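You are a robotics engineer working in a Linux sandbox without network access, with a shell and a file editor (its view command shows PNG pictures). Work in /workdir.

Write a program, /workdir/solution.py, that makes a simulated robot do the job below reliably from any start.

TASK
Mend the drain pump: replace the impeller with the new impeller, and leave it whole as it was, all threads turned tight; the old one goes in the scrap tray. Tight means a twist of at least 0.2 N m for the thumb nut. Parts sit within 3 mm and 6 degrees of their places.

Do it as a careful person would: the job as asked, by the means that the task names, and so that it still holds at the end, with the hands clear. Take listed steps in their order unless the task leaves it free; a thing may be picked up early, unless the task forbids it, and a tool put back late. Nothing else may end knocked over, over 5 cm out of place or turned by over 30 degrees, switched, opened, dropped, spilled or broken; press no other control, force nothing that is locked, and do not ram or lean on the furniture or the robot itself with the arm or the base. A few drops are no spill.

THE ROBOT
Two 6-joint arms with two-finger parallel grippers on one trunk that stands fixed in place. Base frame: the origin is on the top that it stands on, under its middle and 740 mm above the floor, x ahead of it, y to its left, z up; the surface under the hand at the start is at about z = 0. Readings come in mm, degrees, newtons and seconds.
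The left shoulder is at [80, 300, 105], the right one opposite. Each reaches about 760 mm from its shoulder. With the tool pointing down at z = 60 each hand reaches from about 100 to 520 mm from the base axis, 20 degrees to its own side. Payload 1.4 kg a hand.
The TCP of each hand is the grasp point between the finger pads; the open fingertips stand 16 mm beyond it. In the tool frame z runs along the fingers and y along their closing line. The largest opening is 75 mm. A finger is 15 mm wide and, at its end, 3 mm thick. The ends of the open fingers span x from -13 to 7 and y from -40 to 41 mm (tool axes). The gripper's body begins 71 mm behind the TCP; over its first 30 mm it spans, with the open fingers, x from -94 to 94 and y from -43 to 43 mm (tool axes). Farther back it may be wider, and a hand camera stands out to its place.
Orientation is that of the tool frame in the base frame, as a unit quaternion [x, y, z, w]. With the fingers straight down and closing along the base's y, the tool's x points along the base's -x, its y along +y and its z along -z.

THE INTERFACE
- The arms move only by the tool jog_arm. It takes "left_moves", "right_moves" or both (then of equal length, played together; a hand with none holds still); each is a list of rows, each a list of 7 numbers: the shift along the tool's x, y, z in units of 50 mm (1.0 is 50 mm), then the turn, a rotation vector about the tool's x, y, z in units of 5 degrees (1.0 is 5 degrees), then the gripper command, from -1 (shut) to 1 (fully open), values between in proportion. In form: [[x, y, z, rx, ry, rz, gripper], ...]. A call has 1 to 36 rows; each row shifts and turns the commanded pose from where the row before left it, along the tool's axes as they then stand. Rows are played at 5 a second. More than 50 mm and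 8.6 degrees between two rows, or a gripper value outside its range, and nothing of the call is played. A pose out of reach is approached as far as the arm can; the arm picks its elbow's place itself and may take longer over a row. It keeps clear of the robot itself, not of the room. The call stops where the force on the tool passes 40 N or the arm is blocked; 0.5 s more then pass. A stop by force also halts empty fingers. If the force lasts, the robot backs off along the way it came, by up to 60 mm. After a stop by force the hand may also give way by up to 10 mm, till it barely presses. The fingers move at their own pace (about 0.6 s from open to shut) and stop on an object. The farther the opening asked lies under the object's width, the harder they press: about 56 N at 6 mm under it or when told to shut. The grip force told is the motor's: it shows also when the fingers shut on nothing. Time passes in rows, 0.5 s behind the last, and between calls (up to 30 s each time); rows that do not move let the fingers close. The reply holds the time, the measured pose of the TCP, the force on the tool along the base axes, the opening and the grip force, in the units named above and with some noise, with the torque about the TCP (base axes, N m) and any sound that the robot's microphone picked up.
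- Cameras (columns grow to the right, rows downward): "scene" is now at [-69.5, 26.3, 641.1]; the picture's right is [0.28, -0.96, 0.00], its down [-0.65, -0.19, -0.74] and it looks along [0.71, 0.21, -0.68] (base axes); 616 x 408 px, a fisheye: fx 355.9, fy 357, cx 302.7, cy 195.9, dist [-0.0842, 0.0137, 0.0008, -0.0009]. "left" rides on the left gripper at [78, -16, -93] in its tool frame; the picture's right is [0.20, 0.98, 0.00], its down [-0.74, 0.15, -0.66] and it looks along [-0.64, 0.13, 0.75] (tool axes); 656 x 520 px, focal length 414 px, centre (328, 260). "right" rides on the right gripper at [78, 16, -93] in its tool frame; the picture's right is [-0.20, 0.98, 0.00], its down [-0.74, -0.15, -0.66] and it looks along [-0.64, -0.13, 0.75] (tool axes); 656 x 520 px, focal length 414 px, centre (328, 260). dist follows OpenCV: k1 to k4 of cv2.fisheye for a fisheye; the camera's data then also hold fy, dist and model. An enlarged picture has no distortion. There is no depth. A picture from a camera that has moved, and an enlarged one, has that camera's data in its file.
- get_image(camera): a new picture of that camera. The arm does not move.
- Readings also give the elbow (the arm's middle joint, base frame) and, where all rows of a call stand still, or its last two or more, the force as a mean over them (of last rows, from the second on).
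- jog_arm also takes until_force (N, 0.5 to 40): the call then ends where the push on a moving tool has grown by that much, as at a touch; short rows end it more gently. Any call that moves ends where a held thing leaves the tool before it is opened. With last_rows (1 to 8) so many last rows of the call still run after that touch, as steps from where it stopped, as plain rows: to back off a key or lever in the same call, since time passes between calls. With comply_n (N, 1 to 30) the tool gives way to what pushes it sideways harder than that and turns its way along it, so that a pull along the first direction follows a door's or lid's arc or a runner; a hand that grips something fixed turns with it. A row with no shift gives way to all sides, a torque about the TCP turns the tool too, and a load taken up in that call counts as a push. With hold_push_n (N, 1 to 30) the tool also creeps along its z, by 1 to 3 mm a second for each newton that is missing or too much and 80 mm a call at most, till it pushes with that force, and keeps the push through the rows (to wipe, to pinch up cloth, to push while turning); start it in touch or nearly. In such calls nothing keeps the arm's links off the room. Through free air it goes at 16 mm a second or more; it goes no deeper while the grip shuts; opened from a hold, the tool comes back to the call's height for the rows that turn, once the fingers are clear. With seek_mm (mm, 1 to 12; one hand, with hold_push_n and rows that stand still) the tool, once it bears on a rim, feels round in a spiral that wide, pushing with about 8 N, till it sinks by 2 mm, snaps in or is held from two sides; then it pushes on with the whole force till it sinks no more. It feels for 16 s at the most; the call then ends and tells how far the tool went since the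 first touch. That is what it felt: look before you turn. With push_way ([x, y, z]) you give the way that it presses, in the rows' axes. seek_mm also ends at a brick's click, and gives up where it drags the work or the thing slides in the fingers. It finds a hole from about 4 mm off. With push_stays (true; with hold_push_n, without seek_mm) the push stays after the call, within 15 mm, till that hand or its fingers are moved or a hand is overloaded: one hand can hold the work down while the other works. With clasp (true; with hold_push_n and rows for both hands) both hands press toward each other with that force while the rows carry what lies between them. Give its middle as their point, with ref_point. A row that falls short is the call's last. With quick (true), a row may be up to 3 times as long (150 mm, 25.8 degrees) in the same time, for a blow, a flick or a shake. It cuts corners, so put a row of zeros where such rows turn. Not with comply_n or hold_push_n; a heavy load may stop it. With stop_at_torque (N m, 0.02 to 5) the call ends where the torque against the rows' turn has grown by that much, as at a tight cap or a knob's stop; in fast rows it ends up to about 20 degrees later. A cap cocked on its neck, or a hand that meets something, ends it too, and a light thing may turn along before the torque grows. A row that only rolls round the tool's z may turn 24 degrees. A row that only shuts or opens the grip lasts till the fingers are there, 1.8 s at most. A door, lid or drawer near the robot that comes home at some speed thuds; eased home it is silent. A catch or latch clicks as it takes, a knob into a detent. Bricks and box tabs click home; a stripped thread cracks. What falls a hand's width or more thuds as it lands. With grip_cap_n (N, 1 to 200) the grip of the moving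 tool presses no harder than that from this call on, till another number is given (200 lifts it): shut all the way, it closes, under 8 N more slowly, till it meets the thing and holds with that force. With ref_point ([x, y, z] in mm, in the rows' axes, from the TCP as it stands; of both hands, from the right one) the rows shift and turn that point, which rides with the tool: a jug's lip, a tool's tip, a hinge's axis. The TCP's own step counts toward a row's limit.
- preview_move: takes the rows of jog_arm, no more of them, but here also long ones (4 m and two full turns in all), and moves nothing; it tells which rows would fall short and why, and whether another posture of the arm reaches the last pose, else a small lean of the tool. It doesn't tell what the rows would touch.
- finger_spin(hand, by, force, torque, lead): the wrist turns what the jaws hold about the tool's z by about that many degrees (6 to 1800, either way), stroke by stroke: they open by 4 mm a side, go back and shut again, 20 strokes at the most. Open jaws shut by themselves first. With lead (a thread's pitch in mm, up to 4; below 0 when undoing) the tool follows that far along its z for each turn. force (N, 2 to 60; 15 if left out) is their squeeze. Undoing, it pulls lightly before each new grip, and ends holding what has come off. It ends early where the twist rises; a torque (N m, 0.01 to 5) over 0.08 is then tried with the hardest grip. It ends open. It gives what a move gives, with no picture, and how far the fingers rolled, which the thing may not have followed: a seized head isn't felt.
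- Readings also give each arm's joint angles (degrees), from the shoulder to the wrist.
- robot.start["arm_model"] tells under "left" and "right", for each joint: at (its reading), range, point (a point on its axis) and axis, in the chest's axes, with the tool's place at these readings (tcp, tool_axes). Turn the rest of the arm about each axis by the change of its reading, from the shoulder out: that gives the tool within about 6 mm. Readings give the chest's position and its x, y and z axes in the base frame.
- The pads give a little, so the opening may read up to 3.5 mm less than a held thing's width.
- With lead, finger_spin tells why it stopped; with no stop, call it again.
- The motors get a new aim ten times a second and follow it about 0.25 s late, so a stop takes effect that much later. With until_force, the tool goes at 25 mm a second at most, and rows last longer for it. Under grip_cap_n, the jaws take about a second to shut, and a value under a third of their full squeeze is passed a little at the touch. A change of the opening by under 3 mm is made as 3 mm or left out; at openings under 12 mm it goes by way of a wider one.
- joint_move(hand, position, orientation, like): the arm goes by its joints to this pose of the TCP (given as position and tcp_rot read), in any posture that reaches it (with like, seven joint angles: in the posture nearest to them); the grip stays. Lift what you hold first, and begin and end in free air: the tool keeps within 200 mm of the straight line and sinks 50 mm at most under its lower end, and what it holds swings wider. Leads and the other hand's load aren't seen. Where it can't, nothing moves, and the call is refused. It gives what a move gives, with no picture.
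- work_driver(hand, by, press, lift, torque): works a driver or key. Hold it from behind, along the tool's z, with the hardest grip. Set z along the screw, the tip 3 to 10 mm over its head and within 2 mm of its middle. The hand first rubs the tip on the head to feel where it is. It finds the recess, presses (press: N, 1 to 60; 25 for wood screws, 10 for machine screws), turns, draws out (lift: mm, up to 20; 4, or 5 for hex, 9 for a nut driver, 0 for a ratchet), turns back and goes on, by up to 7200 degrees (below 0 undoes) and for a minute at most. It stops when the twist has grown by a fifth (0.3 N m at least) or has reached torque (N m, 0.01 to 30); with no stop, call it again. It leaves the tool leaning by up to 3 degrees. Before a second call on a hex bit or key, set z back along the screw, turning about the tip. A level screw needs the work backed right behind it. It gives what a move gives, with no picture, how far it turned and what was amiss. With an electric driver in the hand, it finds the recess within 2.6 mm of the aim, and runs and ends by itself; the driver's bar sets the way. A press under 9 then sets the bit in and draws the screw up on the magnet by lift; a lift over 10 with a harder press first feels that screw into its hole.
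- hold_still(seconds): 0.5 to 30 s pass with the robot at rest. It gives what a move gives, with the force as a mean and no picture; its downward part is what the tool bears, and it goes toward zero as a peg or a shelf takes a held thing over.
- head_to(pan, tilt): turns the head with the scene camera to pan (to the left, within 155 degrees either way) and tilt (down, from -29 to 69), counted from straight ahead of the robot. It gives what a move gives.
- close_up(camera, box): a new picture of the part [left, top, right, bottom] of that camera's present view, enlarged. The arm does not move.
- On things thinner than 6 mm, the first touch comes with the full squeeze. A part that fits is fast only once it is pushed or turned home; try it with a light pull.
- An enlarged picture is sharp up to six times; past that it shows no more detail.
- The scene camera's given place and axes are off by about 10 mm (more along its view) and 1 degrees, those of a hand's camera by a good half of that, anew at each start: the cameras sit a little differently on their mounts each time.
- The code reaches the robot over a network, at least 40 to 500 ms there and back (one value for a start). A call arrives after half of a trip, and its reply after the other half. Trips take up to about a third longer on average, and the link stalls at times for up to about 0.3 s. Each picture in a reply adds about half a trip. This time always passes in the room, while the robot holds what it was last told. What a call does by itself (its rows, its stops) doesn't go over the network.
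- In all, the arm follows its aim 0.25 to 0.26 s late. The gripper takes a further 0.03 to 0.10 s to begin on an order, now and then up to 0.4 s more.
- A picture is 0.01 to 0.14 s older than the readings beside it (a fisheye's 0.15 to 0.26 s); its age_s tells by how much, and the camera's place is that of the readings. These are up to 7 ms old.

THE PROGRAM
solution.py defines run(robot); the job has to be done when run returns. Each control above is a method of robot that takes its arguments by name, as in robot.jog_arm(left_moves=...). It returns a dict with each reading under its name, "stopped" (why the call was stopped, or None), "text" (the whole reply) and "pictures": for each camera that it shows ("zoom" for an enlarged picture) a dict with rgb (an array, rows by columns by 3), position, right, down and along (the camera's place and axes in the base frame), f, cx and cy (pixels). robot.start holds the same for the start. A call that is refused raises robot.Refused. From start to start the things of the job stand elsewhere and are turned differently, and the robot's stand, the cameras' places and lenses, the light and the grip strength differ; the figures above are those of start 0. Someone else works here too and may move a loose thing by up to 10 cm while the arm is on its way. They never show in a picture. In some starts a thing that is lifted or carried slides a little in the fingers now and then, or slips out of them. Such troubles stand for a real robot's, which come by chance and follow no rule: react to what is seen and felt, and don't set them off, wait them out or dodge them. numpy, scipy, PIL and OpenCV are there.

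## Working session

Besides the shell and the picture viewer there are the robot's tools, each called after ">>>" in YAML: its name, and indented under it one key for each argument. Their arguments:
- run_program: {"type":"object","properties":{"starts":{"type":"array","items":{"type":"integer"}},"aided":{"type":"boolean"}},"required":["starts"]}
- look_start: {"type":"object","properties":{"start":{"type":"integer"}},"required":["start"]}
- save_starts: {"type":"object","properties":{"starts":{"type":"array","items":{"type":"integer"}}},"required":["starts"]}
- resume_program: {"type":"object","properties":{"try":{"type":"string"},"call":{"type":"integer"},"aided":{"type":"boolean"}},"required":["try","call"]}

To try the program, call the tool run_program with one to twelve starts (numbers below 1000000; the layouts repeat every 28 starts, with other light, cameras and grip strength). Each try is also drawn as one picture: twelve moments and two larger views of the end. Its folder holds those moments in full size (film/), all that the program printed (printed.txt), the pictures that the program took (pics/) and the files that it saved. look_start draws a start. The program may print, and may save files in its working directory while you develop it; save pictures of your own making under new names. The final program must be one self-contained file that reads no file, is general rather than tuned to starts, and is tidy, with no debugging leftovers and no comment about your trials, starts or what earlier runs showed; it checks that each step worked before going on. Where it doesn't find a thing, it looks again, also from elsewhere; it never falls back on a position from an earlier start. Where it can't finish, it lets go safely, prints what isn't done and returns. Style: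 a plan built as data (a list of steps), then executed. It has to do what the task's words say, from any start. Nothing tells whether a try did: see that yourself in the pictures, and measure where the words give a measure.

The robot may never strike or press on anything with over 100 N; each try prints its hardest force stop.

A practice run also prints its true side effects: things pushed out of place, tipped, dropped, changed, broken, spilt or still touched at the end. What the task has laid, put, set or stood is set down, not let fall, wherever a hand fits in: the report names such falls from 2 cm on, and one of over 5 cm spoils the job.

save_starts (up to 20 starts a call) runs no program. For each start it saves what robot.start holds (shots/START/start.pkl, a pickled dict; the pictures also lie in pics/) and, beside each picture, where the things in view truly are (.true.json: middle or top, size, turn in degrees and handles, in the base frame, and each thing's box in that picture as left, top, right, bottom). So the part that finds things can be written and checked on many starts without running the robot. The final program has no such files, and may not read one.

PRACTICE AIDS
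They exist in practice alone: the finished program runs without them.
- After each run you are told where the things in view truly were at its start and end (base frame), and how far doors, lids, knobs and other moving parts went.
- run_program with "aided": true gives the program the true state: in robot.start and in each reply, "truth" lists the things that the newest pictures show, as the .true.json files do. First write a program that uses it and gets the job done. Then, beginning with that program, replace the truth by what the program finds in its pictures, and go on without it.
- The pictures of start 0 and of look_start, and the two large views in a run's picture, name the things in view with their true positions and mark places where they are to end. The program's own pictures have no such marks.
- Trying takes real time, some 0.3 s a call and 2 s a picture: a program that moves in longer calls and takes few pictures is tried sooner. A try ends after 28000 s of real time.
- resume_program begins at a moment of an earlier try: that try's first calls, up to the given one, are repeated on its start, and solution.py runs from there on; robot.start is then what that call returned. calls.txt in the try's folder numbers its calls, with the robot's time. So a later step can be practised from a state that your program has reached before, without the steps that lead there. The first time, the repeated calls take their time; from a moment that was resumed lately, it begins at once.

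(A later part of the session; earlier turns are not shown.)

```bash
cd /workdir && cat src/50_things.py src/60_bench.py
```

```text
# ------------------------------------------------------------------- things

# The height of the fingertips over a thing's foot, its width there, the opening to come with,
# the tool's headings from which it can be held, and how far the arm may strain to pull it off.
Grasp = namedtuple('Grasp', 'tips width opening turns pull')
ALL_ROUND = range(0, 360, 10)

# Where a part belongs on the pump, how far over that place it meets its stud or shaft,
# how far over it it comes to rest, and whether it has to be pressed home from there.
Seat = namedtuple('Seat', 'pose meets stays pressed')
HOME, NEARLY_HOME = 2.5, 3.8

# The angles by which a thing may be tipped after a fall, and the height and width of the part to take it by then.
Falls = namedtuple('Falls', 'angles middle width')

# The patch of colour that gives a thing away, and a lens through which its outline shows best.
Cue = namedtuple('Cue', 'rgb height radius alone lens', defaults=[1.6, np.asarray])


def log_colour(rgb):
    """Brightness, red over green and blue over green."""
    return np.log(np.add(rgb, 12.)) @ [[1 / 3, 1, 0], [1 / 3, -1, -1], [1 / 3, 0, 1]]


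def likeness(rgb, colour):
    """How near each pixel is to a colour. Glare is pale but smooth, so a pale colour needs detail as well."""
    tones, wanted = log_colour(rgb), log_colour(colour)
    vivid = norm(wanted[1:])
    like = np.exp(-np.square((tones - wanted) / [.7, *[.13 + .3 * vivid] * 2]).sum(2))
    fine, coarse = (cv2.GaussianBlur(tones[..., 0], (0, 0), size) for size in (.8, 2))
    return like if vivid > .2 else like * np.clip(20 * cv2.GaussianBlur(abs(fine - coarse), (0, 0), 2), .15, 1)


def only_red(rgb):
    return np.uint8(255 * np.clip(5 * log_colour(rgb)[..., [1, 1, 1]] - 1.6, 0, 1))


def without_print(rgb):
    return cv2.morphologyEx(rgb, cv2.MORPH_CLOSE, np.ones((21, 21)))


class Thing:
    """A thing that stands on the table, sits on the pump or is held by an arm."""

    def __init__(self, name, shape, cue, period=360, grasp=None, seat=None, spout=None, falls=None):
        self.name, self.cue, self.seat, self.spout, self.falls = name, cue, seat, spout, falls
        self.upright, self.radius = (shape, period, grasp), abs(bounds(shape)[:2]).max()
        self.on = self.at = self.last_seen = None
        self.not_at = []
        self.tip(0)

    def tip(self, angle):
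        """Describe the thing as tipped by an angle about the y of its frame, which lies level under it."""
        (shape, self.period, self.grasp), lie = self.upright, np.eye(4)
        if angle:
            lie = frame(ry(angle)) @ shift(z=-self.falls.middle)
            height, width = -bounds(moved(shape, lie))[2, 0], self.falls.width
            lie = shift(z=height) @ lie
            self.period, self.grasp = 360, Grasp(max(height - 8, 1.5), width, width + 17, (0, 180), 14)
        if self.on:
            self.at = self.at @ self.lie @ inv(lie)
        self.tipped, self.lie, self.shape = angle, lie, moved(shape, lie)
        self.box = bounds(self.shape)

    def put(self, at, on=None):
        self.at, self.on = at, on

    def lose(self):
        self.last_seen = self.pose
        self.put(None)
        self.tip(0)

    def refute(self):
        self.not_at.append(self.pose)
        self.lose()

    @property
    def tips(self):
        """The angles by which the thing may be tipped; once it was lost, it may have fallen."""
        return (0, *self.falls.angles) if self.falls and self.last_seen is not None else (0,)

    @property
    def pose(self):
        return self.on.pose @ self.at if self.on else self.at

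    @property
    def rise(self):
        """How high a part on the pump sits over its seat."""
        return self.at[2, 3] - self.seat.pose[2, 3]

    @property
    def in_place(self):
        """Whether it sits on the pump, as low as it can be put."""
        return isinstance(self.on, Thing) and self.rise < (1 if self.seat.pressed else self.seat.stays + NEARLY_HOME)

    def tool(self, yaw, tilt):
        """The tool's pose for holding the thing, in the thing's frame."""
        T = pointing_down((0, 0, 0), yaw, tilt)
        pad, tip = act(T, (-4, 0, 12)), act(T, [(5.4, 0, 18), (-7, 0, 18)])[:, 2].min()
        return shift(-pad[0], -pad[1], self.grasp.tips - tip) @ T

    def balls(self):
        """Points all over the thing's box, in the frame of what carries it."""
        grid = list(product(*(np.linspace(low, high, 3) for low, high in self.box)))
        return np.c_[act(self.at, grid), np.zeros(len(grid))]


def the_things():
    blue, white = (20, 45, 97), (140, 145, 145)
    nut = partial(Thing, shape=NUT, cue=Cue((100, 72, 16), 10, 12), period=10,
                  grasp=Grasp(4.5, 25.4, 42, ALL_ROUND, 14), falls=Falls((44, 90, 180), 10.2, 25.4))
    rotor = partial(Thing, period=60, grasp=Grasp(13.5, 14.4, 32, ALL_ROUND, 60),
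                    seat=Seat(shift(z=64), 15, 3.5, True), falls=Falls((106, 127, 180), 6, 37.8))
    housing = partial(Thing, grasp=Grasp(7, 55.5, OPEN, (0, 180), 40))
    things = [
        Thing('pump', BASE, Cue(blue, 115, 28)),
        Thing('scrap tray', TRAY, Cue((100, 26, 28), 10, 45, lens=only_red), 180),
        Thing('leaflet', LEAFLET, Cue(white, 100, 150, 0, without_print), 120),
        rotor('new impeller', impeller('white'), Cue(white, 10, 17)),
        rotor('old impeller', impeller('brown'), Cue((95, 75, 50), 10, 17)),
        housing('volute', VOLUTE, Cue((115, 120, 125), 22, 28), seat=Seat(shift(z=65), 73, 0, False), spout=VOLUTE[2]),
        housing('lint chamber', CHAMBER, Cue(blue, 22, 28), seat=Seat(shift(z=95), 43, 0, False), spout=CHAMBER[2]),
        nut('first thumb nut', seat=Seat(shift(-STUD, 0, 125), 13, 5.5, False)),
        nut('second thumb nut', seat=Seat(shift(STUD, 0, 125), 13, 5.5, False))]
    return {thing.name: thing for thing in things}


# -------------------------------------------------------------- looking round

class View:
    """A whole picture of any camera, in which to look for things on the table."""

    def __init__(self, robot, name, pose=None):
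        self.robot, self.name = robot, name
        self.data = robot.get_image(camera=name)['pictures'][name]
        self.camera = Picture(self.data).camera if pose is None else pose
        self.size = np.array(self.data['rgb'].shape[1::-1])

    def pixels(self, points):
        data, p = self.data, act(inv(self.camera), points)
        off = norm(p[..., :2], -1) + 1e-9
        angle = np.minimum(np.arctan2(off, p[..., 2]), 1.3)
        far = angle * np.polyval([*data['dist'][::-1], 1], angle ** 2) if 'dist' in data else np.tan(angle)
        return p[..., :2] * (far / off)[..., None] * [data['f'], data.get('fy', data['f'])] + [data['cx'], data['cy']]

    def spots(self, cue, known):
        """The places, likeliest first, where a colour stands out; known solids count little, grazing sights not."""
        covered = np.zeros(self.size[::-1], np.uint8)
        for solid in known:
            hull = cv2.convexHull(self.pixels(outline(solid, self.camera[:3, 3], 20)[0]).astype(np.int32))
            cv2.fillConvexPoly(covered, hull, 1)
        like = likeness(self.data['rgb'], cue.rgb) * (1 - .85 * cv2.dilate(covered, np.ones((13, 13))))
        step = max(cue.radius / 5, 3)
        x, y = np.meshgrid(np.arange(-350, 600, step), np.arange(-600, 600, step))
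        points = np.dstack([x, y, np.full_like(x, cue.height)])
        like = cv2.remap(like.astype(np.float32), self.pixels(points).astype(np.float32) - .5, None, cv2.INTER_LINEAR)
        like *= self.camera[2, 3] - cue.height > .35 * norm(points - self.camera[:3, 3], 2)
        patch, around = (cv2.GaussianBlur(like, (0, 0), size * cue.radius / step, borderType=cv2.BORDER_CONSTANT)
                         for size in (.6, 1.8))
        merit = patch - cue.alone * around
        peaks = (merit == cv2.dilate(merit, np.ones((7, 7)))) & (merit > .015)
        return points[peaks][np.argsort(-merit[peaks])]

    def close_up(self, point, radius):
        half = min(radius / norm(point - self.camera[:3, 3]) * self.data['f'], self.size.min() / 2)
        middle = self.pixels(point).clip(half, self.size - half)
        box = [int(value) for value in (*(middle - half), *(middle + half))]
        return self.robot.close_up(camera=self.name, box=box)['pictures']['zoom']

    def examine(self, data, thing, shape, spot, known):
        """The score and the place of a shape that stands on the table near a spot, by a close-up of that."""
        data, eye = dict(data, rgb=thing.cue.lens(data['rgb'])), self.camera[:3, 3]
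        others, away = [(known, inv(self.camera))], spot - eye
        place = standing(spot, np.degrees(np.arctan2(away[1], away[0])) - 90)
        rough = Picture(data, min(1, 70 * norm(away) / thing.radius / data['f']))
        half_turn = thing.period / 2
        for picture, reach, scales, turns in (
                (rough, min(40 + thing.cue.radius, 1.5 * thing.radius), (1,), np.arange(-half_turn, half_turn, 10)),
                (Picture(data), 8 + thing.radius / 8, (.975, 1, 1.025), np.arange(0, half_turn + 1, 90))):
            fit = picture.fit(lambda T: picture.edges(shape, T, others), inv(self.camera) @ place,
                              spread(25, 25, 20, 1.5, 1.5, 10), reach * picture.f / norm(away), scales, map(rz, turns))
            T = self.camera @ fit.pose
            place = standing(eye + (T[:3, 3] - eye) * eye[2] / (eye[2] - T[2, 3]), heading(T))
        if thing.falls:
            # A wrong side up can fit as well as the right one, but explains less of the picture.
            borne_out = picture.support(picture.edges(shape, fit.pose, others), .35) * norm(away) / picture.f
            return .35 + borne_out / (13 * thing.radius), place
        in_sight = fit.count / max(len(picture.edges(shape, fit.pose).points), 80)
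        return fit.score * min(in_sight / .6, 1), place


# ------------------------------------------------- the bench, and ways over it

OVER_TABLE, OVER_PUMP = 55, STUD_TOP + 12
TILTS = -25, -15, -5, 5, 10, 15, 20, 25, 30, 35
TILT_ENDS = -33, 41  # beyond these the hand meets the table
TOO_NEAR, WELL_CLEAR = 4, 20
LEAFLET_DOUBT = 12


def cramp(room):
    """What it costs to work with so many mm of room."""
    return np.exp(-max(room, TOO_NEAR) / 8) + (room < TOO_NEAR) * (10 + min(TOO_NEAR - room, 50) / 10)


def cheapest_grasp(thing, options):
    """The best of the options, each led by its cost. With none, a thing on the table has to be looked for anew."""
    if options:
        return min(options, key=lambda option: option[0])[1:]
    if not thing.on:
        thing.refute()
    raise Trouble(f'no hand can get at the {thing.name}')


class Bench:
    """What is known of the arms and the things, and the planning that goes by it."""

    def __init__(self, robot):
        self.robot, self.things = robot, the_things()
        self.arms = [Arm(robot, side) for side in SIDE]
        self.pump, self.head_error = self.things['pump'], np.eye(4)
        self.setbacks, self.chance = 0, np.random.default_rng(0)
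        self.table_end = max(arm.pose[0, 3] for arm in self.arms)
        for part in self.things.values():
            if part.seat and part.name != 'new impeller':
                part.put(part.seat.pose, self.pump)

    def other(self, arm):
        return self.arms[arm is self.arms[0]]

    def carried(self, carrier):
        return [thing for thing in self.things.values() if thing.on is carrier]

    def whole(self, thing, without=None):
        """A thing's shape with the parts that sit on it."""
        return sum((moved(part.shape, part.at) for part in self.carried(thing) if part is not without), thing.shape)

    def solids(self, without=None):
        return [solid for thing in self.carried(None) if thing.at is not None and thing is not without
                for solid in moved(self.whole(thing, without), thing.at)]

    def whim(self):
        """A random cost, so that a choice that led to a setback isn't simply made again."""
        return .3 * self.setbacks * self.chance.random()

    def clearance(self, arm, opening, solids, floor, other_q, load=()):
        """A function of an arm's readings: how far it is from the robot and from the solids that top a floor."""
        leaflet = self.things['leaflet']
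        if leaflet.at is not None:
            solids = solids + moved(grown(LEAFLET[:1], LEAFLET_DOUBT), leaflet.at)
        hand = np.vstack([hand_balls(arm.side, round(opening)), *(thing.balls() for thing in load)])
        robot = Obstacles(STAND + arm_solids(self.other(arm).side, other_q))
        room = Obstacles([rod('table', 2000, -200, -100), *(s for s in solids if bounds([s])[2, 1] > floor)])

        def clear(q):
            balls, joints = arm_balls(arm.side, q, hand)
            own = min(robot.gaps(balls).min(), Obstacles([strut(*joints[:2], 47)]).gaps(balls[:len(hand)]).min())
            # The arm keeps clear of the robot by itself, so a little too near to that is still worth a try.
            return min(TOO_NEAR + max(own, own / 4), room.gaps(arm_balls(arm.side, q + arm.offsets, hand)[0]).min())
        return clear

    def way_clearance(self, arm, other_q):
        solids = [rod('table', 2000, -100, 35), *self.solids()]
        if self.pump.at is not None:
            solids += moved([block('studs', both(STUD + 8), both(28), (0, STUD_TOP))], self.pump.at)
        return self.clearance(arm, max(arm.opening, arm.width), solids, 34, other_q, self.carried(arm))

    def resting(self, arm):
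        """Readings that put an arm out of the way."""
        clear = self.way_clearance(arm, self.other(arm).q)
        swings = SIDE[arm.side] * np.array([30, 45, 15, 60, 0])
        options = [inverse(arm.side, pointing_down(arm_root(arm.side) + rz(a) @ [190, 0, 45], a, 10)) for a in swings]
        return max(options, key=lambda q: min(clear(q), 1.5 * WELL_CLEAR))

    def over_pump(self, place):
        return (abs(act(inv(self.pump.at), place[:3, 3])[:2]) < [75, 50]).all()

    def lift(self, place):
        """How far a thing has to rise from a place before it can travel."""
        return (OVER_PUMP if self.over_pump(place) else OVER_TABLE) - place[2, 3]

    def room_at(self, arm, thing, place, heights=None):
        """A function of the tool's pose on a thing: the room for coming down to it at this place."""
        floor = place[2, 3] + max(thing.grasp.tips + 1, 6.5)
        clear = self.clearance(arm, thing.grasp.opening, self.solids(thing), floor, self.resting(self.other(arm)))

        def room(tool):
            path = [arm.joints(shift(z=z) @ place @ tool) for z in heights or np.linspace(0, self.lift(place), 3)]
            free = min([4 * (min(map(joint_room, path)) - 2.5),
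                        *(abs(q - end).max() / 2 - 4 for q in path for end in arm.dead_ends)])
            return free if free < 0 else min(free, *map(clear, path))
        return room

    def choose_grasp(self, thing, goal, spins):
        """The arm and the tool's pose that best take a thing and, if it can be done, also bring it to its goal."""
        options = []
        for arm in self.arms:
            here, there = self.room_at(arm, thing, thing.pose), spins and self.room_at(arm, thing, goal)
            far = sum(norm((T[:3, 3] - arm_root(arm.side))[:2]) ** 2 for T in (thing.pose, goal)) / 1e6
            for tilt in TILTS:
                arriving = lru_cache(None)(lambda yaw: cramp(there(thing.tool(yaw, tilt))))
                for yaw in thing.grasp.turns:
                    tool = thing.tool(yaw, tilt)
                    room = here(tool)
                    if room > TOO_NEAR / 2:
                        cost = 2 * cramp(room) + min((arriving((yaw + spin) % 360) for spin in spins), default=0)
                        cost += far + ((tilt - 12) / 45) ** 2 + (arm.joints(thing.pose @ tool)[5] / 400) ** 2
                        options.append((cost + self.whim(), arm, tool))
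        return cheapest_grasp(thing, options)

    def choose_righting(self, thing):
        """How to take a fallen thing: the arm, the tool's pose, the fingers' skew, and how far it can be turned back.

        Fingers that close askew to the axis of its fall can only bring it into the open.
        """
        options, tilts = [], np.linspace(*TILT_ENDS, 5)
        for arm in self.arms:
            here = self.room_at(arm, thing, thing.pose)
            for skew, (yaw, end), tilt in product(range(0, 180, 18), zip((180, 0), TILT_ENDS), tilts):
                tool, square = thing.tool(yaw + skew, tilt), skew == 0 or thing.tipped == 180
                room, turn = here(tool), square * min(thing.tipped, abs(end - tilt))
                if room > TOO_NEAR / 2:
                    cost = 2 * cramp(room) - turn / 15 - square + (skew % 90 > 0) / 3 + (tilt / 100) ** 2
                    options.append((cost + self.whim(), arm, tool, skew, turn))
        return cheapest_grasp(thing, options)

    def choose_spin(self, thing, goal, spins):
        """The room for bringing a held thing to its goal, and the goal's best turn for that."""
        room, arm = self.room_at(thing.on, thing, goal), thing.on
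        options = [(room(frame(rz(spin)) @ inv(thing.at)), goal @ frame(rz(spin))) for spin in spins]
        return min(options, key=lambda o: cramp(o[0]) + (arm.joints(o[1] @ inv(thing.at))[5] / 400) ** 2 + self.whim())

    def choose_spot(self, thing, near, arms):
        """A free place on the table for a held thing, not far from a point, and handy for these arms."""
        grid = product(np.arange(110, self.table_end - 25, 20), range(-390, 391, 20))
        spots = np.array([(x, y, 8, thing.radius) for x, y in grid])
        free = Obstacles(self.solids(thing) + STAND).gaps(spots)
        reaches = np.array([norm(spots[:, :2] - arm_root(arm.side)[:2], 1) for arm in arms])
        costs = norm(spots[:, :2] - near[:2], 1) + 6 * np.maximum((140 if thing.tipped else 60) - free, 0)
        costs += 3 * np.maximum(abs(reaches - 280) - 80, 0).sum(0) + 1000 * (free < 10)
        best = np.inf, None
        for i in np.argsort(costs)[::3]:
            if costs[i] < best[0]:
                room, place = self.choose_spin(thing, standing(spots[i]), range(0, 360, 30))
                best = min(best, (costs[i] + 600 * cramp(room), place), key=lambda option: option[0])
        return best[1]

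    def choose_strokes(self, nut):
        """The arm and tilt that turn a nut over the widest range of headings, that range, and one to come with."""
        options, seat = [], self.pump.at @ nut.seat.pose
        for arm, tilt in product(self.arms, (5, 10, 15)):
            turning, coming = self.room_at(arm, nut, seat, [2]), self.room_at(arm, nut, seat)
            way = act(inv(seat), arm_root(arm.side))
            yaws = np.degrees(np.arctan2(-way[1], -way[0])) + np.arange(-105, 106, 7.5)
            good = np.array([turning(nut.tool(yaw, tilt)) > 8 + 3 * (self.setbacks % 3) for yaw in yaws])
            run = max(np.split(yaws, np.flatnonzero(np.diff(good)) + 1)[int(not good[0])::2], key=len, default=[0])
            room, entry = max((coming(nut.tool(yaw, tilt)), yaw) for yaw in run[::2])
            if run[-1] - run[0] >= 45 and room > TOO_NEAR:
                merit = run[-1] - run[0] - 2 * abs(tilt - 10) - norm(way[:2]) / 5
                options.append((merit, arm, tilt, run[0], run[-1], entry))
        if not options:
            raise Trouble(f'no hand can turn the {nut.name}')
        return max(options, key=lambda option: option[0])[1:]

    def choose_lookout(self, arm, point):
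        """Readings at which an arm's camera looks at a point from a safe distance, or None."""
        clear = self.way_clearance(arm, self.resting(self.other(arm)))
        poses = [pointing_down([*point[:2], z] - rz(yaw) @ [far, 0, 0], yaw, tilt)
                 for yaw in range(0, 360, 15) for far, tilt in ((150, 10), (210, 10), (210, 25)) for z in (140, 170)]
        options = [(min(room, 50) - abs(q - arm.q).max() / 10 + 30 * self.whim(), q) for q in map(arm.joints, poses)
                   if joint_room(q) > 4 and abs(q[0]) < 100 and (room := clear(q)) > WELL_CLEAR]
        return max(options, key=lambda option: option[0])[1] if options else None

    def route(self, arm, goal):
        """The corners of an arm's way to a goal, well clear of everything once it is away from both ends."""
        clear, start = self.way_clearance(arm, self.other(arm).q), arm.q
        ends = [(q, clear(q) - 2) for q in (start, goal)]

        def free(a, b):
            steps = joint_steps(a, b, 2)
            return all(clear(q) >= min(WELL_CLEAR, *(room + abs(q - end).max() / 2 for end, room in ends))
                       for q in steps[::5] + steps)

        def length(vias):
            return sum(norm((b - a) * [2, 2, 2, 1, 1, .5]) for a, b in zip([start, *vias], [*vias, goal]))

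        if free(start, goal):
            return [goal]
        sizes = np.outer(np.linspace(4, 30, 200 * (1 + self.setbacks)), [1, 1, 1, 1, .2, 1])
        vias = [self.chance.normal(start + (goal - start) * self.chance.choice([0, .5, 1]), size) for size in sizes]
        vias = sorted((q for q in vias if joint_room(q) > 3 and clear(q) > WELL_CLEAR), key=lambda q: length([q]))
        firsts, lasts = [], []
        for q in vias:
            leaves, arrives = free(start, q), free(q, goal)
            if leaves and arrives:
                return [q, goal]
            firsts += [q] * leaves
            lasts += [q] * arrives
        for a, b in sorted(product(firsts, lasts), key=length)[:300]:
            if free(a, b):
                return [a, b, goal]
        raise Trouble(f'the {arm.side} arm has no clear way')
```

```bash
cd /workdir && cat src/70_scout.py
```

```text
# --------------------------------------------------------- moving and seeing

HEAD_VIEWS = (0, 60), (55, 55), (-55, 55), (0, 38), (125, 64), (-125, 64)


class Scout(Bench):
    """Moves the arms over the bench, and keeps track of the things on it."""

    def way(self, arm, goal):
        """Readings, one for each row, that take an arm to a goal; it goes slower with a load."""
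        corners, pace = [arm.q, *self.route(arm, goal)], 3 if self.carried(arm) else 5
        return [q for a, b in zip(corners, corners[1:]) for q in joint_steps(a, b, pace)]

    def swing(self, arm, goal):
        arm.follow(self.way(arm, goal))

    def rest(self, arm):
        goal = self.resting(arm)
        if abs(goal - arm.q).max() > 5:
            self.swing(arm, goal)

    def travel(self, arm, aim):
        """Bring a tool to the pose that aim() gives, with a last look before it gets over the pump."""
        self.rest(self.other(arm))
        way = np.array(self.way(arm, arm.joints(aim())))
        far = [i for i, q in enumerate(way) if norm((forward(arm.side, q + arm.offsets) - aim())[:3, 3]) > 50]
        if far and self.over_pump(aim()):
            arm.follow(way[:far[-1] + 1])
            self.gauge(arm, 50)
            way = way[far[-1] + 1:] + arm.joints(aim()) - way[-1]
        arm.follow(way)
        arm.resume_command()

    def hover(self, arm, thing, tool):
        """Bring open fingers over a thing."""
        arm.opening = thing.grasp.opening
        self.travel(arm, lambda: shift(z=self.lift(thing.pose)) @ thing.pose @ tool)

    def head_views(self):
        for pan, tilt in HEAD_VIEWS:
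            self.robot.head_to(pan=pan, tilt=tilt)
            view = View(self.robot, 'scene')
            view.camera = self.head_error @ view.camera
            yield view

    def hand_views(self, points):
        for point in points:
            for arm in sorted(self.arms, key=lambda arm: norm(arm_root(arm.side) - point)):
                arm.opening = arm.opening if self.carried(arm) else OPEN
                q = self.choose_lookout(arm, point)
                if q is not None:
                    self.rest(self.other(arm))
                    self.swing(arm, q)
                    yield View(self.robot, arm.side, arm.pose @ arm.eye)

    def all_views(self, near):
        if near is not None:
            arm = min(self.arms, key=lambda arm: norm((arm.pose - near)[:3, 3]))
            yield View(self.robot, arm.side, arm.pose @ arm.eye)
            yield from self.hand_views([near[:3, 3]])
        for arm in self.arms:
            self.rest(arm)
        yield from self.head_views()
        yield from self.hand_views(act(self.pump.at, [(0, 100, 0), (0, -100, 0), (130, 0, 0), (-130, 0, 0)]))
        yield from self.hand_views([np.array([x, y, 0]) for x, y in product((150, 350), (-400, -200, 200, 400))])

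    def search(self, things, views, easing=0):
        """Look for things whose place isn't known till each shows well; each view eases what that takes."""
        scores, enough = {thing: FOUND for thing in things if thing.at is None}, SURELY_FOUND
        while min(scores.values(), default=1) <= enough and (view := next(views, None)):
            arms = [solid for arm in self.arms if arm.side != view.name for solid in arm_solids(arm.side, arm.q)]
            robot = [MAST, *grown(arms, -14)]
            for thing, score in scores.items():
                if score <= enough:
                    scores[thing] = self.search_view(thing, view, self.solids(thing) + robot, score)
            enough = max(enough - easing, FOUND)

    def search_view(self, thing, view, known, best):
        """Place a thing where it shows best in a view, if that beats the best score so far. Returns the new best."""
        tipped = thing.tipped
        for spot in view.spots(thing.cue, known)[:4]:
            data = view.close_up(spot, thing.radius + 40 + thing.cue.radius)
            for angle in thing.tips:
                thing.tip(angle)
                score, place = view.examine(data, thing, self.whole(thing), spot, known)
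                refuted = view.name == 'scene' and any(norm((place - T)[:3, 3]) < 15 for T in thing.not_at)
                if score > best and not refuted:
                    best, tipped = score, angle
                    thing.put(place)
            if best > SURELY_FOUND:
                break
        thing.tip(tipped)
        return best

    def find(self, thing):
        """Make sure that a thing's place is known."""
        if thing.at is None and thing.last_seen is not None and self.over_pump(thing.last_seen):
            self.search_seat(thing)
        self.search([thing], self.all_views(thing.last_seen), .04)
        if thing.at is None:
            raise Trouble(f'the {thing.name} is nowhere to be seen')

    def search_seat(self, part):
        """See whether a part that got away over the pump sits on it."""
        part.put(shift(z=part.seat.stays / 2) @ part.seat.pose, self.pump)
        try:
            arm, tool = self.choose_grasp(part, part.pose, ())
            self.hover(arm, part, tool)
            if self.check_seat(arm, arm.look(), part, 50) <= SEEN:
                part.put(None)
        except (Trouble, self.robot.Refused):
            part.put(None)
            raise

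    def others(self, picture, *shown):
        return [(thing.shape, inv(picture.camera) @ thing.pose)
                for thing in self.things.values() if thing.at is not None and thing not in shown]

    def see(self, arm, picture, thing, wide, slack=0, without=None):
        """Sight a thing on the table with its parts; it may be so many pixels or mm from its place."""
        parts = [part for part in self.carried(thing) if part is not without]
        fit, thing.at = arm.sight(picture, self.whole(thing, without), thing.at, self.others(picture, thing, *parts),
                                  wide, spread(slack, slack, 0, 0, 0, slack / 3))
        return fit.score > SEEN

    def faces_back(self, picture, thing):
        """Tells whether a housing's spout shows on the side opposite to where it is expected."""
        poses = [inv(picture.camera) @ thing.pose @ frame(rz(turn)) for turn in (0, 180)]
        ahead, back = (picture.support(picture.edges([thing.spout], T, [(thing.shape, T)])) for T in poses)
        return back > ahead + 52

    def measure(self, picture, thing, cov, loose_cov, turns):
        """The score and the pose of a thing in the frame of what carries it. It may have shifted or turned."""
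        others, expected = self.others(picture, thing), inv(picture.camera) @ thing.pose
        fit = partial(picture.fit, partial(picture.edges, thing.shape, others=others), expected)
        best = fit(cov)
        for enough, *search in (SURELY_FOUND, 40, (.96, 1, 1.04), turns), (SEEN, 70):
            if best.score < enough:
                shifted = fit(loose_cov, *search)
                best = shifted if shifted.score > best.score + .05 else best
        return best.score, inv(thing.on.pose) @ picture.camera @ best.pose

    def measure_grip(self, thing, picture):
        """Measure how a held thing sits in the fingers, where it may roll and pivot. Tells whether it shows there."""
        pivots = Rotation.from_rotvec(np.outer(range(-12, 13, 4), thing.at[1, :3]), degrees=True).as_matrix()
        turns = [pivot @ rz(roll) for pivot in pivots for roll in range(-28, 29, 4) if abs(roll) <= thing.period / 2]
        score, at = self.measure(picture, thing, spread(2, 2, 2, 1, 1, 1), spread(4, 4, 4, 3, 3, 3), turns)
        if score > SEEN:
            thing.at = at
        return score > SEEN

    def check_grip(self, thing, picture):
        if not thing.on.holds(thing) or not self.measure_grip(thing, picture):
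            raise Trouble(f'the {thing.name} is not in the fingers as it should be')

    def gauge(self, arm, wide=30):
        """Sight the pump, and measure what the arm holds in the same picture. Tells whether the pump was seen."""
        picture = arm.look()
        seen = self.see(arm, picture, self.pump, wide)
        for thing in self.carried(arm):
            self.check_grip(thing, picture)
        return seen

    def check_seat(self, arm, picture, part, wide):
        """Measure how a part sits on the pump: an impeller's heading, or else the height. Returns the fit's score."""
        if not self.see(arm, picture, self.pump, wide, without=part):
            raise Trouble('the pump is not seen')
        turns = map(rz, range(-30, 30, 10) if part.seat.pressed else [0])
        score, at = self.measure(picture, part, spread(.8, .8, 2, .3, .3, 3), spread(1, 1, 6, 1, 1, 4), turns)
        if score > SEEN and part.seat.pressed:
            part.at = frame(rz(heading(at)), part.at[:3, 3])
        elif score > SEEN:
            rise = at[2, 3] - part.seat.pose[2, 3]
            part.at = shift(z=max(rise, 0) if part.seat.stays or rise > HOME else 0) @ part.seat.pose
        return score

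    def sight_again(self, arm, thing, wide=30, slack=0):
        """Sight a thing on the table or a part on the pump; if it's gone, forget its place."""
        picture = arm.look(thing.cue.lens)
        if thing.on is self.pump:
            # An impeller's vanes show only faintly in soft light.
            there = self.check_seat(arm, picture, thing, wide) > (GLIMPSED if thing.seat.pressed else SEEN)
        else:
            there = self.see(arm, picture, thing, wide, slack)
        if not there:
            thing.refute()
            raise Trouble(f'the {thing.name} is not where it was')
        if thing.spout and not thing.on and self.faces_back(picture, thing):
            thing.at = thing.at @ frame(rz(180))
            raise Trouble(f'the {thing.name} faces the other way')
```

```bash
cd /workdir && cat src/75_skills.py src/80_plan.py
```

```text
# ------------------------------------------------------------------ the work

TIGHT = .38  # N m; the task's measure, with a margin for what the motors can feel


class Strokes:
    """An arm's turns round a nut, between a first and a last heading; toward the last one undoes it."""

    def __init__(self, nut, arm, tilt, first, last):
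        self.nut, self.arm, self.tilt, self.first, self.last = nut, arm, tilt, first, last
        self.most = int(10 * 360 / (last - first))

    def turn(self, to, rise=0, **options):
        """Turn the tool to a heading. Returns False if a torque stopped it."""
        arm, nut, middle = self.arm, self.nut, (self.first + self.last) / 2
        now = middle + wrap(heading(inv(nut.pose) @ arm.pose) - 180 - middle)
        yaws = np.linspace(now, to, int(abs(to - now) / 22) + 2)[1:]
        path = [arm.joints(shift(z=rise) @ nut.pose @ nut.tool(yaw, self.tilt)) for yaw in yaws]
        return arm.follow(path, quick=True, **options)

    def twists(self, start, end):
        """Tighten from one heading to another in small steps, and read the twist after each."""
        for yaw in np.arange(start - 7.5, end, -7.5):
            self.turn(yaw)
            yield self.arm.moment[2]


class Mechanic(Scout):
    """The steps of the job. Each goes on from whatever state it finds, and raises Trouble if it didn't work."""

    def look_round(self, *things):
        self.search(things, self.head_views())
        if self.pump.at is None:
            for arm in self.arms:
                self.rest(arm)
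            raise Trouble('the pump is nowhere to be seen')

    def get_bearings(self):
        """Measure each hand's camera and, by the pump, the errors of each arm and of the head."""
        for arm in self.arms:
            arm.resume_command()
            self.rest(arm)
        arms = sorted(self.arms, key=lambda arm: norm(arm_root(arm.side) - self.pump.at[:3, 3]))
        for arm in arms:
            if arm.eye is arm.mount:
                arm.find_eye()
            lookout, before = self.choose_lookout(arm, self.pump.at[:3, 3]), self.pump.at
            if lookout is not None:
                self.rest(self.other(arm))
                self.swing(arm, lookout)
                if arm.eye is arm.mount and not arm.find_eye():
                    raise Trouble(f'the {arm.side} camera does not show its fingers well')
                if not self.see(arm, arm.look(), self.pump, 110, 25 if arm is arms[0] else 5):
                    raise Trouble('the pump is not where it seemed to be')
            error = self.pump.at @ inv(before)
            self.head_error = error @ self.head_error
            for thing in self.carried(None):
                if thing.at is not None and thing is not self.pump:
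                    thing.put(error @ thing.at)

    def come_down(self, arm, thing, tool):
        """Bring open fingers round a thing, sighting it on the way."""
        def at(height):
            return shift(z=height) @ thing.pose @ tool

        self.hover(arm, thing, tool)
        self.sight_again(arm, thing, 60, 12)
        if self.room_at(arm, thing, thing.pose)(tool) < 0:
            raise Trouble(f'the {thing.name} has to be taken another way')
        above, top = thing.box[2, 1] - thing.grasp.tips + 6, self.lift(thing.pose)
        if top > above + 12 or arm.miss(at(top))[1] > 3:
            arm.line(at(min(above, top)))
            self.sight_again(arm, thing, slack=1)
        arm.line(at(0), 8)
        self.sight_again(arm, thing, slack=1)
        if arm.pose[2, 3] > at(7)[2, 3]:
            raise Trouble(f'the fingers do not get round the {thing.name}')
        arm.nudge(at(0), 1.2)

    def take(self, thing, goal=None, spins=()):
        """Get hold of a thing, if possible so that it can be brought to a goal."""
        self.stand_up(thing)
        if thing.on not in self.arms:
            self.pick_up(thing, *self.choose_grasp(thing, thing.pose if goal is None else goal, spins))

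    def stand_up(self, thing):
        """Find a thing and, if it has fallen over, turn it back as far at a time as the table lets a hand tilt."""
        for _ in range(5):
            self.find(thing)
            if not thing.tipped:
                return
            if not thing.on:
                arm, tool, skew, turn = self.choose_righting(thing)
                self.pick_up(thing, arm, tool)
                if turn:
                    thing.at = thing.at @ frame(rz(skew))
                    thing.tip(thing.tipped - turn)
            self.park(thing, thing.pose)
        raise Trouble(f'the {thing.name} does not stay upright')

    def pick_up(self, thing, arm, tool):
        self.come_down(arm, thing, tool)
        arm.grip(thing)
        tool = arm.pose
        if not arm.pull(thing.grasp.pull):
            raise Trouble(f'the {thing.name} does not come off')
        self.lift_off(arm, thing, tool)

    def lift_off(self, arm, thing, tool):
        """Lift a thing that was gripped with the tool at this pose, and has come free."""
        place = thing.pose
        thing.put(inv(tool) @ place, arm)
        arm.line(shift(z=self.lift(place)) @ tool, 8)
        self.check_grip(thing, arm.look())

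    def carry(self, thing, place):
        """Bring a held thing over a place."""
        self.travel(thing.on, lambda: shift(z=self.lift(place)) @ place @ inv(thing.at))

    def let_go(self, thing, place, on=None):
        arm = thing.on
        arm.relax()
        arm.fingers(thing.grasp.opening)
        thing.put(inv(on.pose) @ place if on else place, on)
        arm.line(shift(z=self.lift(place)) @ arm.pose, 12)

    def set_down(self, thing, place):
        """Stand a held thing on a place under it."""
        arm = thing.on
        self.measure_grip(thing, arm.look())
        if not arm.holds(thing) or abs(arm.lower(place @ inv(thing.at))) > 12:
            raise Trouble(f'the {thing.name} does not come down as it should')
        self.let_go(thing, standing(thing.pose[:2, 3], heading(thing.pose), place[2, 3]))
        if thing.tipped:
            thing.lose()
        else:
            self.sight_again(arm, thing, slack=3)

    def park(self, thing, near, for_both=False):
        place = self.choose_spot(thing, near[:3, 3], self.arms if for_both else [thing.on])
        self.carry(thing, place)
        self.set_down(thing, place)

    def fetch(self, thing, goal, spins):
        """Bring a thing over a goal, by way of the table if no one grasp will do. Returns the goal as it is turned."""
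        for again in range(3):
            self.take(thing, goal, spins)
            room, place = self.choose_spin(thing, goal, spins)
            if room > TOO_NEAR:
                self.carry(thing, place)
                return place
            self.park(thing, goal, for_both=again > 0)
        raise Trouble(f'no hand can bring the {thing.name} to its place')

    def set_aside(self, part):
        self.find(part)
        if part.on:
            self.take(part)
            self.park(part, self.pump.at)

    def scrap(self, part, tray):
        self.find(tray)
        self.find(part)
        if part.on or (abs(act(inv(tray.at), part.at[:3, 3])[:2]) > tray.box[:2, 1]).any():
            self.fetch(part, tray.at @ shift(z=TRAY_FLOOR), ALL_ROUND)
            self.sight_again(part.on, tray, 120, 15)
            self.set_down(part, standing(tray.at[:2, 3], heading(part.pose), TRAY_FLOOR))

    def line_up(self, part, place):
        """Bring a held part to a place on the pump, the last bit straight down."""
        arm = part.on
        for height in 14, 5:
            if height == 5 or part.pose[2, 3] > place[2, 3] + height + 4:
                arm.line(shift(z=height) @ place @ inv(part.at), 8)
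                self.gauge(arm)
        for _ in range(4):
            over = arm.raised(place @ inv(part.at), 5)
            if lean(part.pose) > 2.5:
                arm.line(over)
            elif arm.miss(over)[1] < .7:
                break
            arm.nudge(over, .45)
            self.gauge(arm)
        arm.line(arm.raised(arm.pose, place[2, 3] - part.pose[2, 3] - 3))

    def slip_on(self, part, seat):
        """Lower a held part over the studs or the shaft."""
        arm, meets, stays = part.on, part.seat.meets, part.seat.stays
        if not self.gauge(arm, 40):
            raise Trouble('the pump is not seen')
        error = np.zeros(3)
        for aside in (0, 0), (0, 0), (0, 0), (1.3, 0), (-1.3, 0), (0, 1.3), (0, -1.3):
            place = shift(*error) @ seat @ shift(*aside)
            if part.pose[2, 3] > seat[2, 3] + meets - 10:
                self.line_up(part, place @ shift(z=meets))
            arm.lower(place @ shift(z=stays) @ inv(part.at), beyond=8)
            self.gauge(arm)
            rise = part.pose[2, 3] - seat[2, 3]
            if rise - error[2] < stays + NEARLY_HOME:
                return
            if abs(rise - meets) < 5:
                # It stands on the rim, whose height is known: so far is the camera's distance off.
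                ray = (part.pose - arm.pose @ arm.eye)[:3, 3]
                error = ray * (rise - meets) / ray[2] * [.7, .7, 1]
        raise Trouble(f'the {part.name} does not go on')

    def press_home(self, part):
        arm, tool = part.on, part.on.pose
        with suppress(Trouble):
            for force in range(10, 53, 6):
                if 'snap' not in arm.heard:
                    arm.press(tool, force)
        if 'snap' not in arm.heard:
            raise Trouble(f'the {part.name} does not snap home')

    def fit(self, part):
        """Put a part on the pump; a nut is left loose on its stud."""
        self.find(part)
        if not part.in_place:
            seat = self.fetch(part, self.pump.at @ part.seat.pose, range(0, 360, part.period))
            arm, arm.heard = part.on, ''
            self.slip_on(part, seat)
            if part.seat.pressed:
                self.press_home(part)
            self.let_go(part, seat @ shift(z=0 if part.seat.pressed else part.seat.stays), self.pump)
            self.sight_again(arm, part)
            if not part.in_place:
                raise Trouble(f'the {part.name} sits too high')

    def reach_nut(self, nut):
        """Bring open fingers round a nut on its stud."""
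        arm, tilt, first, last, entry = self.choose_strokes(nut)
        self.come_down(arm, nut, nut.tool(entry, tilt))
        return Strokes(nut, arm, tilt, first, last)

    def regrip(self, strokes, yaw):
        """Open, turn back to a heading and measure the nut."""
        strokes.arm.opening = strokes.nut.grasp.opening
        strokes.turn(yaw, wait=3)
        self.sight_again(strokes.arm, strokes.nut)
        strokes.arm.nudge(strokes.nut.pose @ strokes.nut.tool(yaw, strokes.tilt), 2)
        strokes.arm.grip(strokes.nut)

    def leave_nut(self, strokes):
        strokes.nut.put(strokes.nut.seat.pose, self.pump)
        self.withdraw(strokes.arm)

    def unscrew(self, nut):
        self.find(nut)
        if nut.on is self.pump:
            strokes = self.reach_nut(nut)
            arm = strokes.arm
            for _ in range(strokes.most):
                self.regrip(strokes, strokes.first)
                strokes.turn(strokes.last, 1)
                tool = arm.pose
                if nut.rise > nut.seat.stays - 2.2 and arm.holds(nut) and arm.pull(9):
                    return self.lift_off(arm, nut, tool)
            raise Trouble(f'the {nut.name} does not come off')

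    def run_down(self, nut):
        self.fit(nut)
        strokes = self.reach_nut(nut)
        for _ in range(strokes.most):
            self.regrip(strokes, strokes.last)
            if not strokes.turn(strokes.first, -2, stop_at_torque=.35) and nut.rise < HOME:
                return self.leave_nut(strokes)
        raise Trouble(f'the {nut.name} does not run down its stud')

    def tighten(self, nut):
        strokes = self.reach_nut(nut)
        strokes.turn(strokes.last)
        idle = np.median(list(strokes.twists(strokes.last, strokes.last - 40)))
        for _ in range(4):
            self.regrip(strokes, strokes.last)
            felt = []
            for twist_felt in strokes.twists(strokes.last, strokes.first):
                felt.append(twist_felt - idle)
                if len(felt) > 2 and np.mean(felt[-3:]) > TIGHT and nut.rise < HOME:
                    return self.leave_nut(strokes)
        raise Trouble(f'the {nut.name} does not get tight')

    def withdraw(self, arm):
        """Let go of anything that isn't carried, and rise clear of the work."""
        def rise():
            return self.lift(load[0].pose if load else arm.pose @ shift(z=22)) if self.pump.at is not None else 0

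        load = self.carried(arm)
        if not load and arm.opening < arm.width - 2:
            arm.relax()
            arm.fingers(min(arm.width + 17, OPEN))
        if rise() > 3:
            arm.line(shift(z=rise()) @ arm.pose, 10)
            if rise() > 10:
                raise Trouble(f'the {arm.side} hand is caught')

    def recover(self):
        """After trouble: give up what was dropped or is stuck, get the hands clear, set down what sits badly."""
        for arm in self.arms:
            for thing in self.carried(arm):
                if not arm.holds(thing) or self.lift(thing.pose) > 8 and not arm.pull(40):
                    thing.lose()
            self.withdraw(arm)
            for thing in self.carried(arm):
                if not self.measure_grip(thing, arm.look()):
                    self.park(thing, thing.pose)

    def clear_hands(self):
        for arm in self.arms:
            for thing in self.carried(arm):
                self.park(thing, thing.pose)
        for arm in self.arms:
            self.rest(arm)


# ------------------------------------------------------------------ the plan

PLAN = [
    (Mechanic.look_round, 'pump', 'scrap tray', 'leaflet', 'new impeller'),
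    (Mechanic.get_bearings,),
    (Mechanic.find, 'scrap tray'),
    (Mechanic.find, 'new impeller'),
    (Mechanic.unscrew, 'first thumb nut'),
    (Mechanic.set_aside, 'first thumb nut'),
    (Mechanic.unscrew, 'second thumb nut'),
    (Mechanic.set_aside, 'second thumb nut'),
    (Mechanic.set_aside, 'lint chamber'),
    (Mechanic.set_aside, 'volute'),
    (Mechanic.scrap, 'old impeller', 'scrap tray'),
    (Mechanic.fit, 'new impeller'),
    (Mechanic.fit, 'volute'),
    (Mechanic.fit, 'lint chamber'),
    (Mechanic.run_down, 'first thumb nut'),
    (Mechanic.run_down, 'second thumb nut'),
    (Mechanic.tighten, 'second thumb nut'),
    (Mechanic.tighten, 'first thumb nut'),
    (Mechanic.clear_hands,)]
TRIES = 12


def in_words(step):
    action, *names = step
    return f"{action.__name__.replace('_', ' ')} {', '.join(names)}".strip()


def attempt(mechanic, step):
    """Do a step, with fresh tries after trouble. Tells whether it worked."""
    action, *names = step
    for arm in mechanic.arms:
        arm.dead_ends.clear()
    for setbacks in range(TRIES):
        mechanic.setbacks = setbacks
        try:
            if setbacks:
                mechanic.recover()
            action(mechanic, *(mechanic.things[name] for name in names))
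            return True
        except (Trouble, mechanic.robot.Refused) as trouble:
            print(f'{in_words(step)}: {trouble}')
    return False


def run(robot):
    mechanic, undone = Mechanic(robot), list(PLAN)
    while undone and attempt(mechanic, undone[0]):
        undone.pop(0)
    if undone:
        attempt(mechanic, (Mechanic.recover,))
        if attempt(mechanic, (Mechanic.clear_hands,)):
            undone.pop()
    if undone:
        print('Not done:', '; '.join(map(in_words, undone)))
    else:
        print('The pump has its new impeller and is closed tight; the old one is in the scrap tray.')
```

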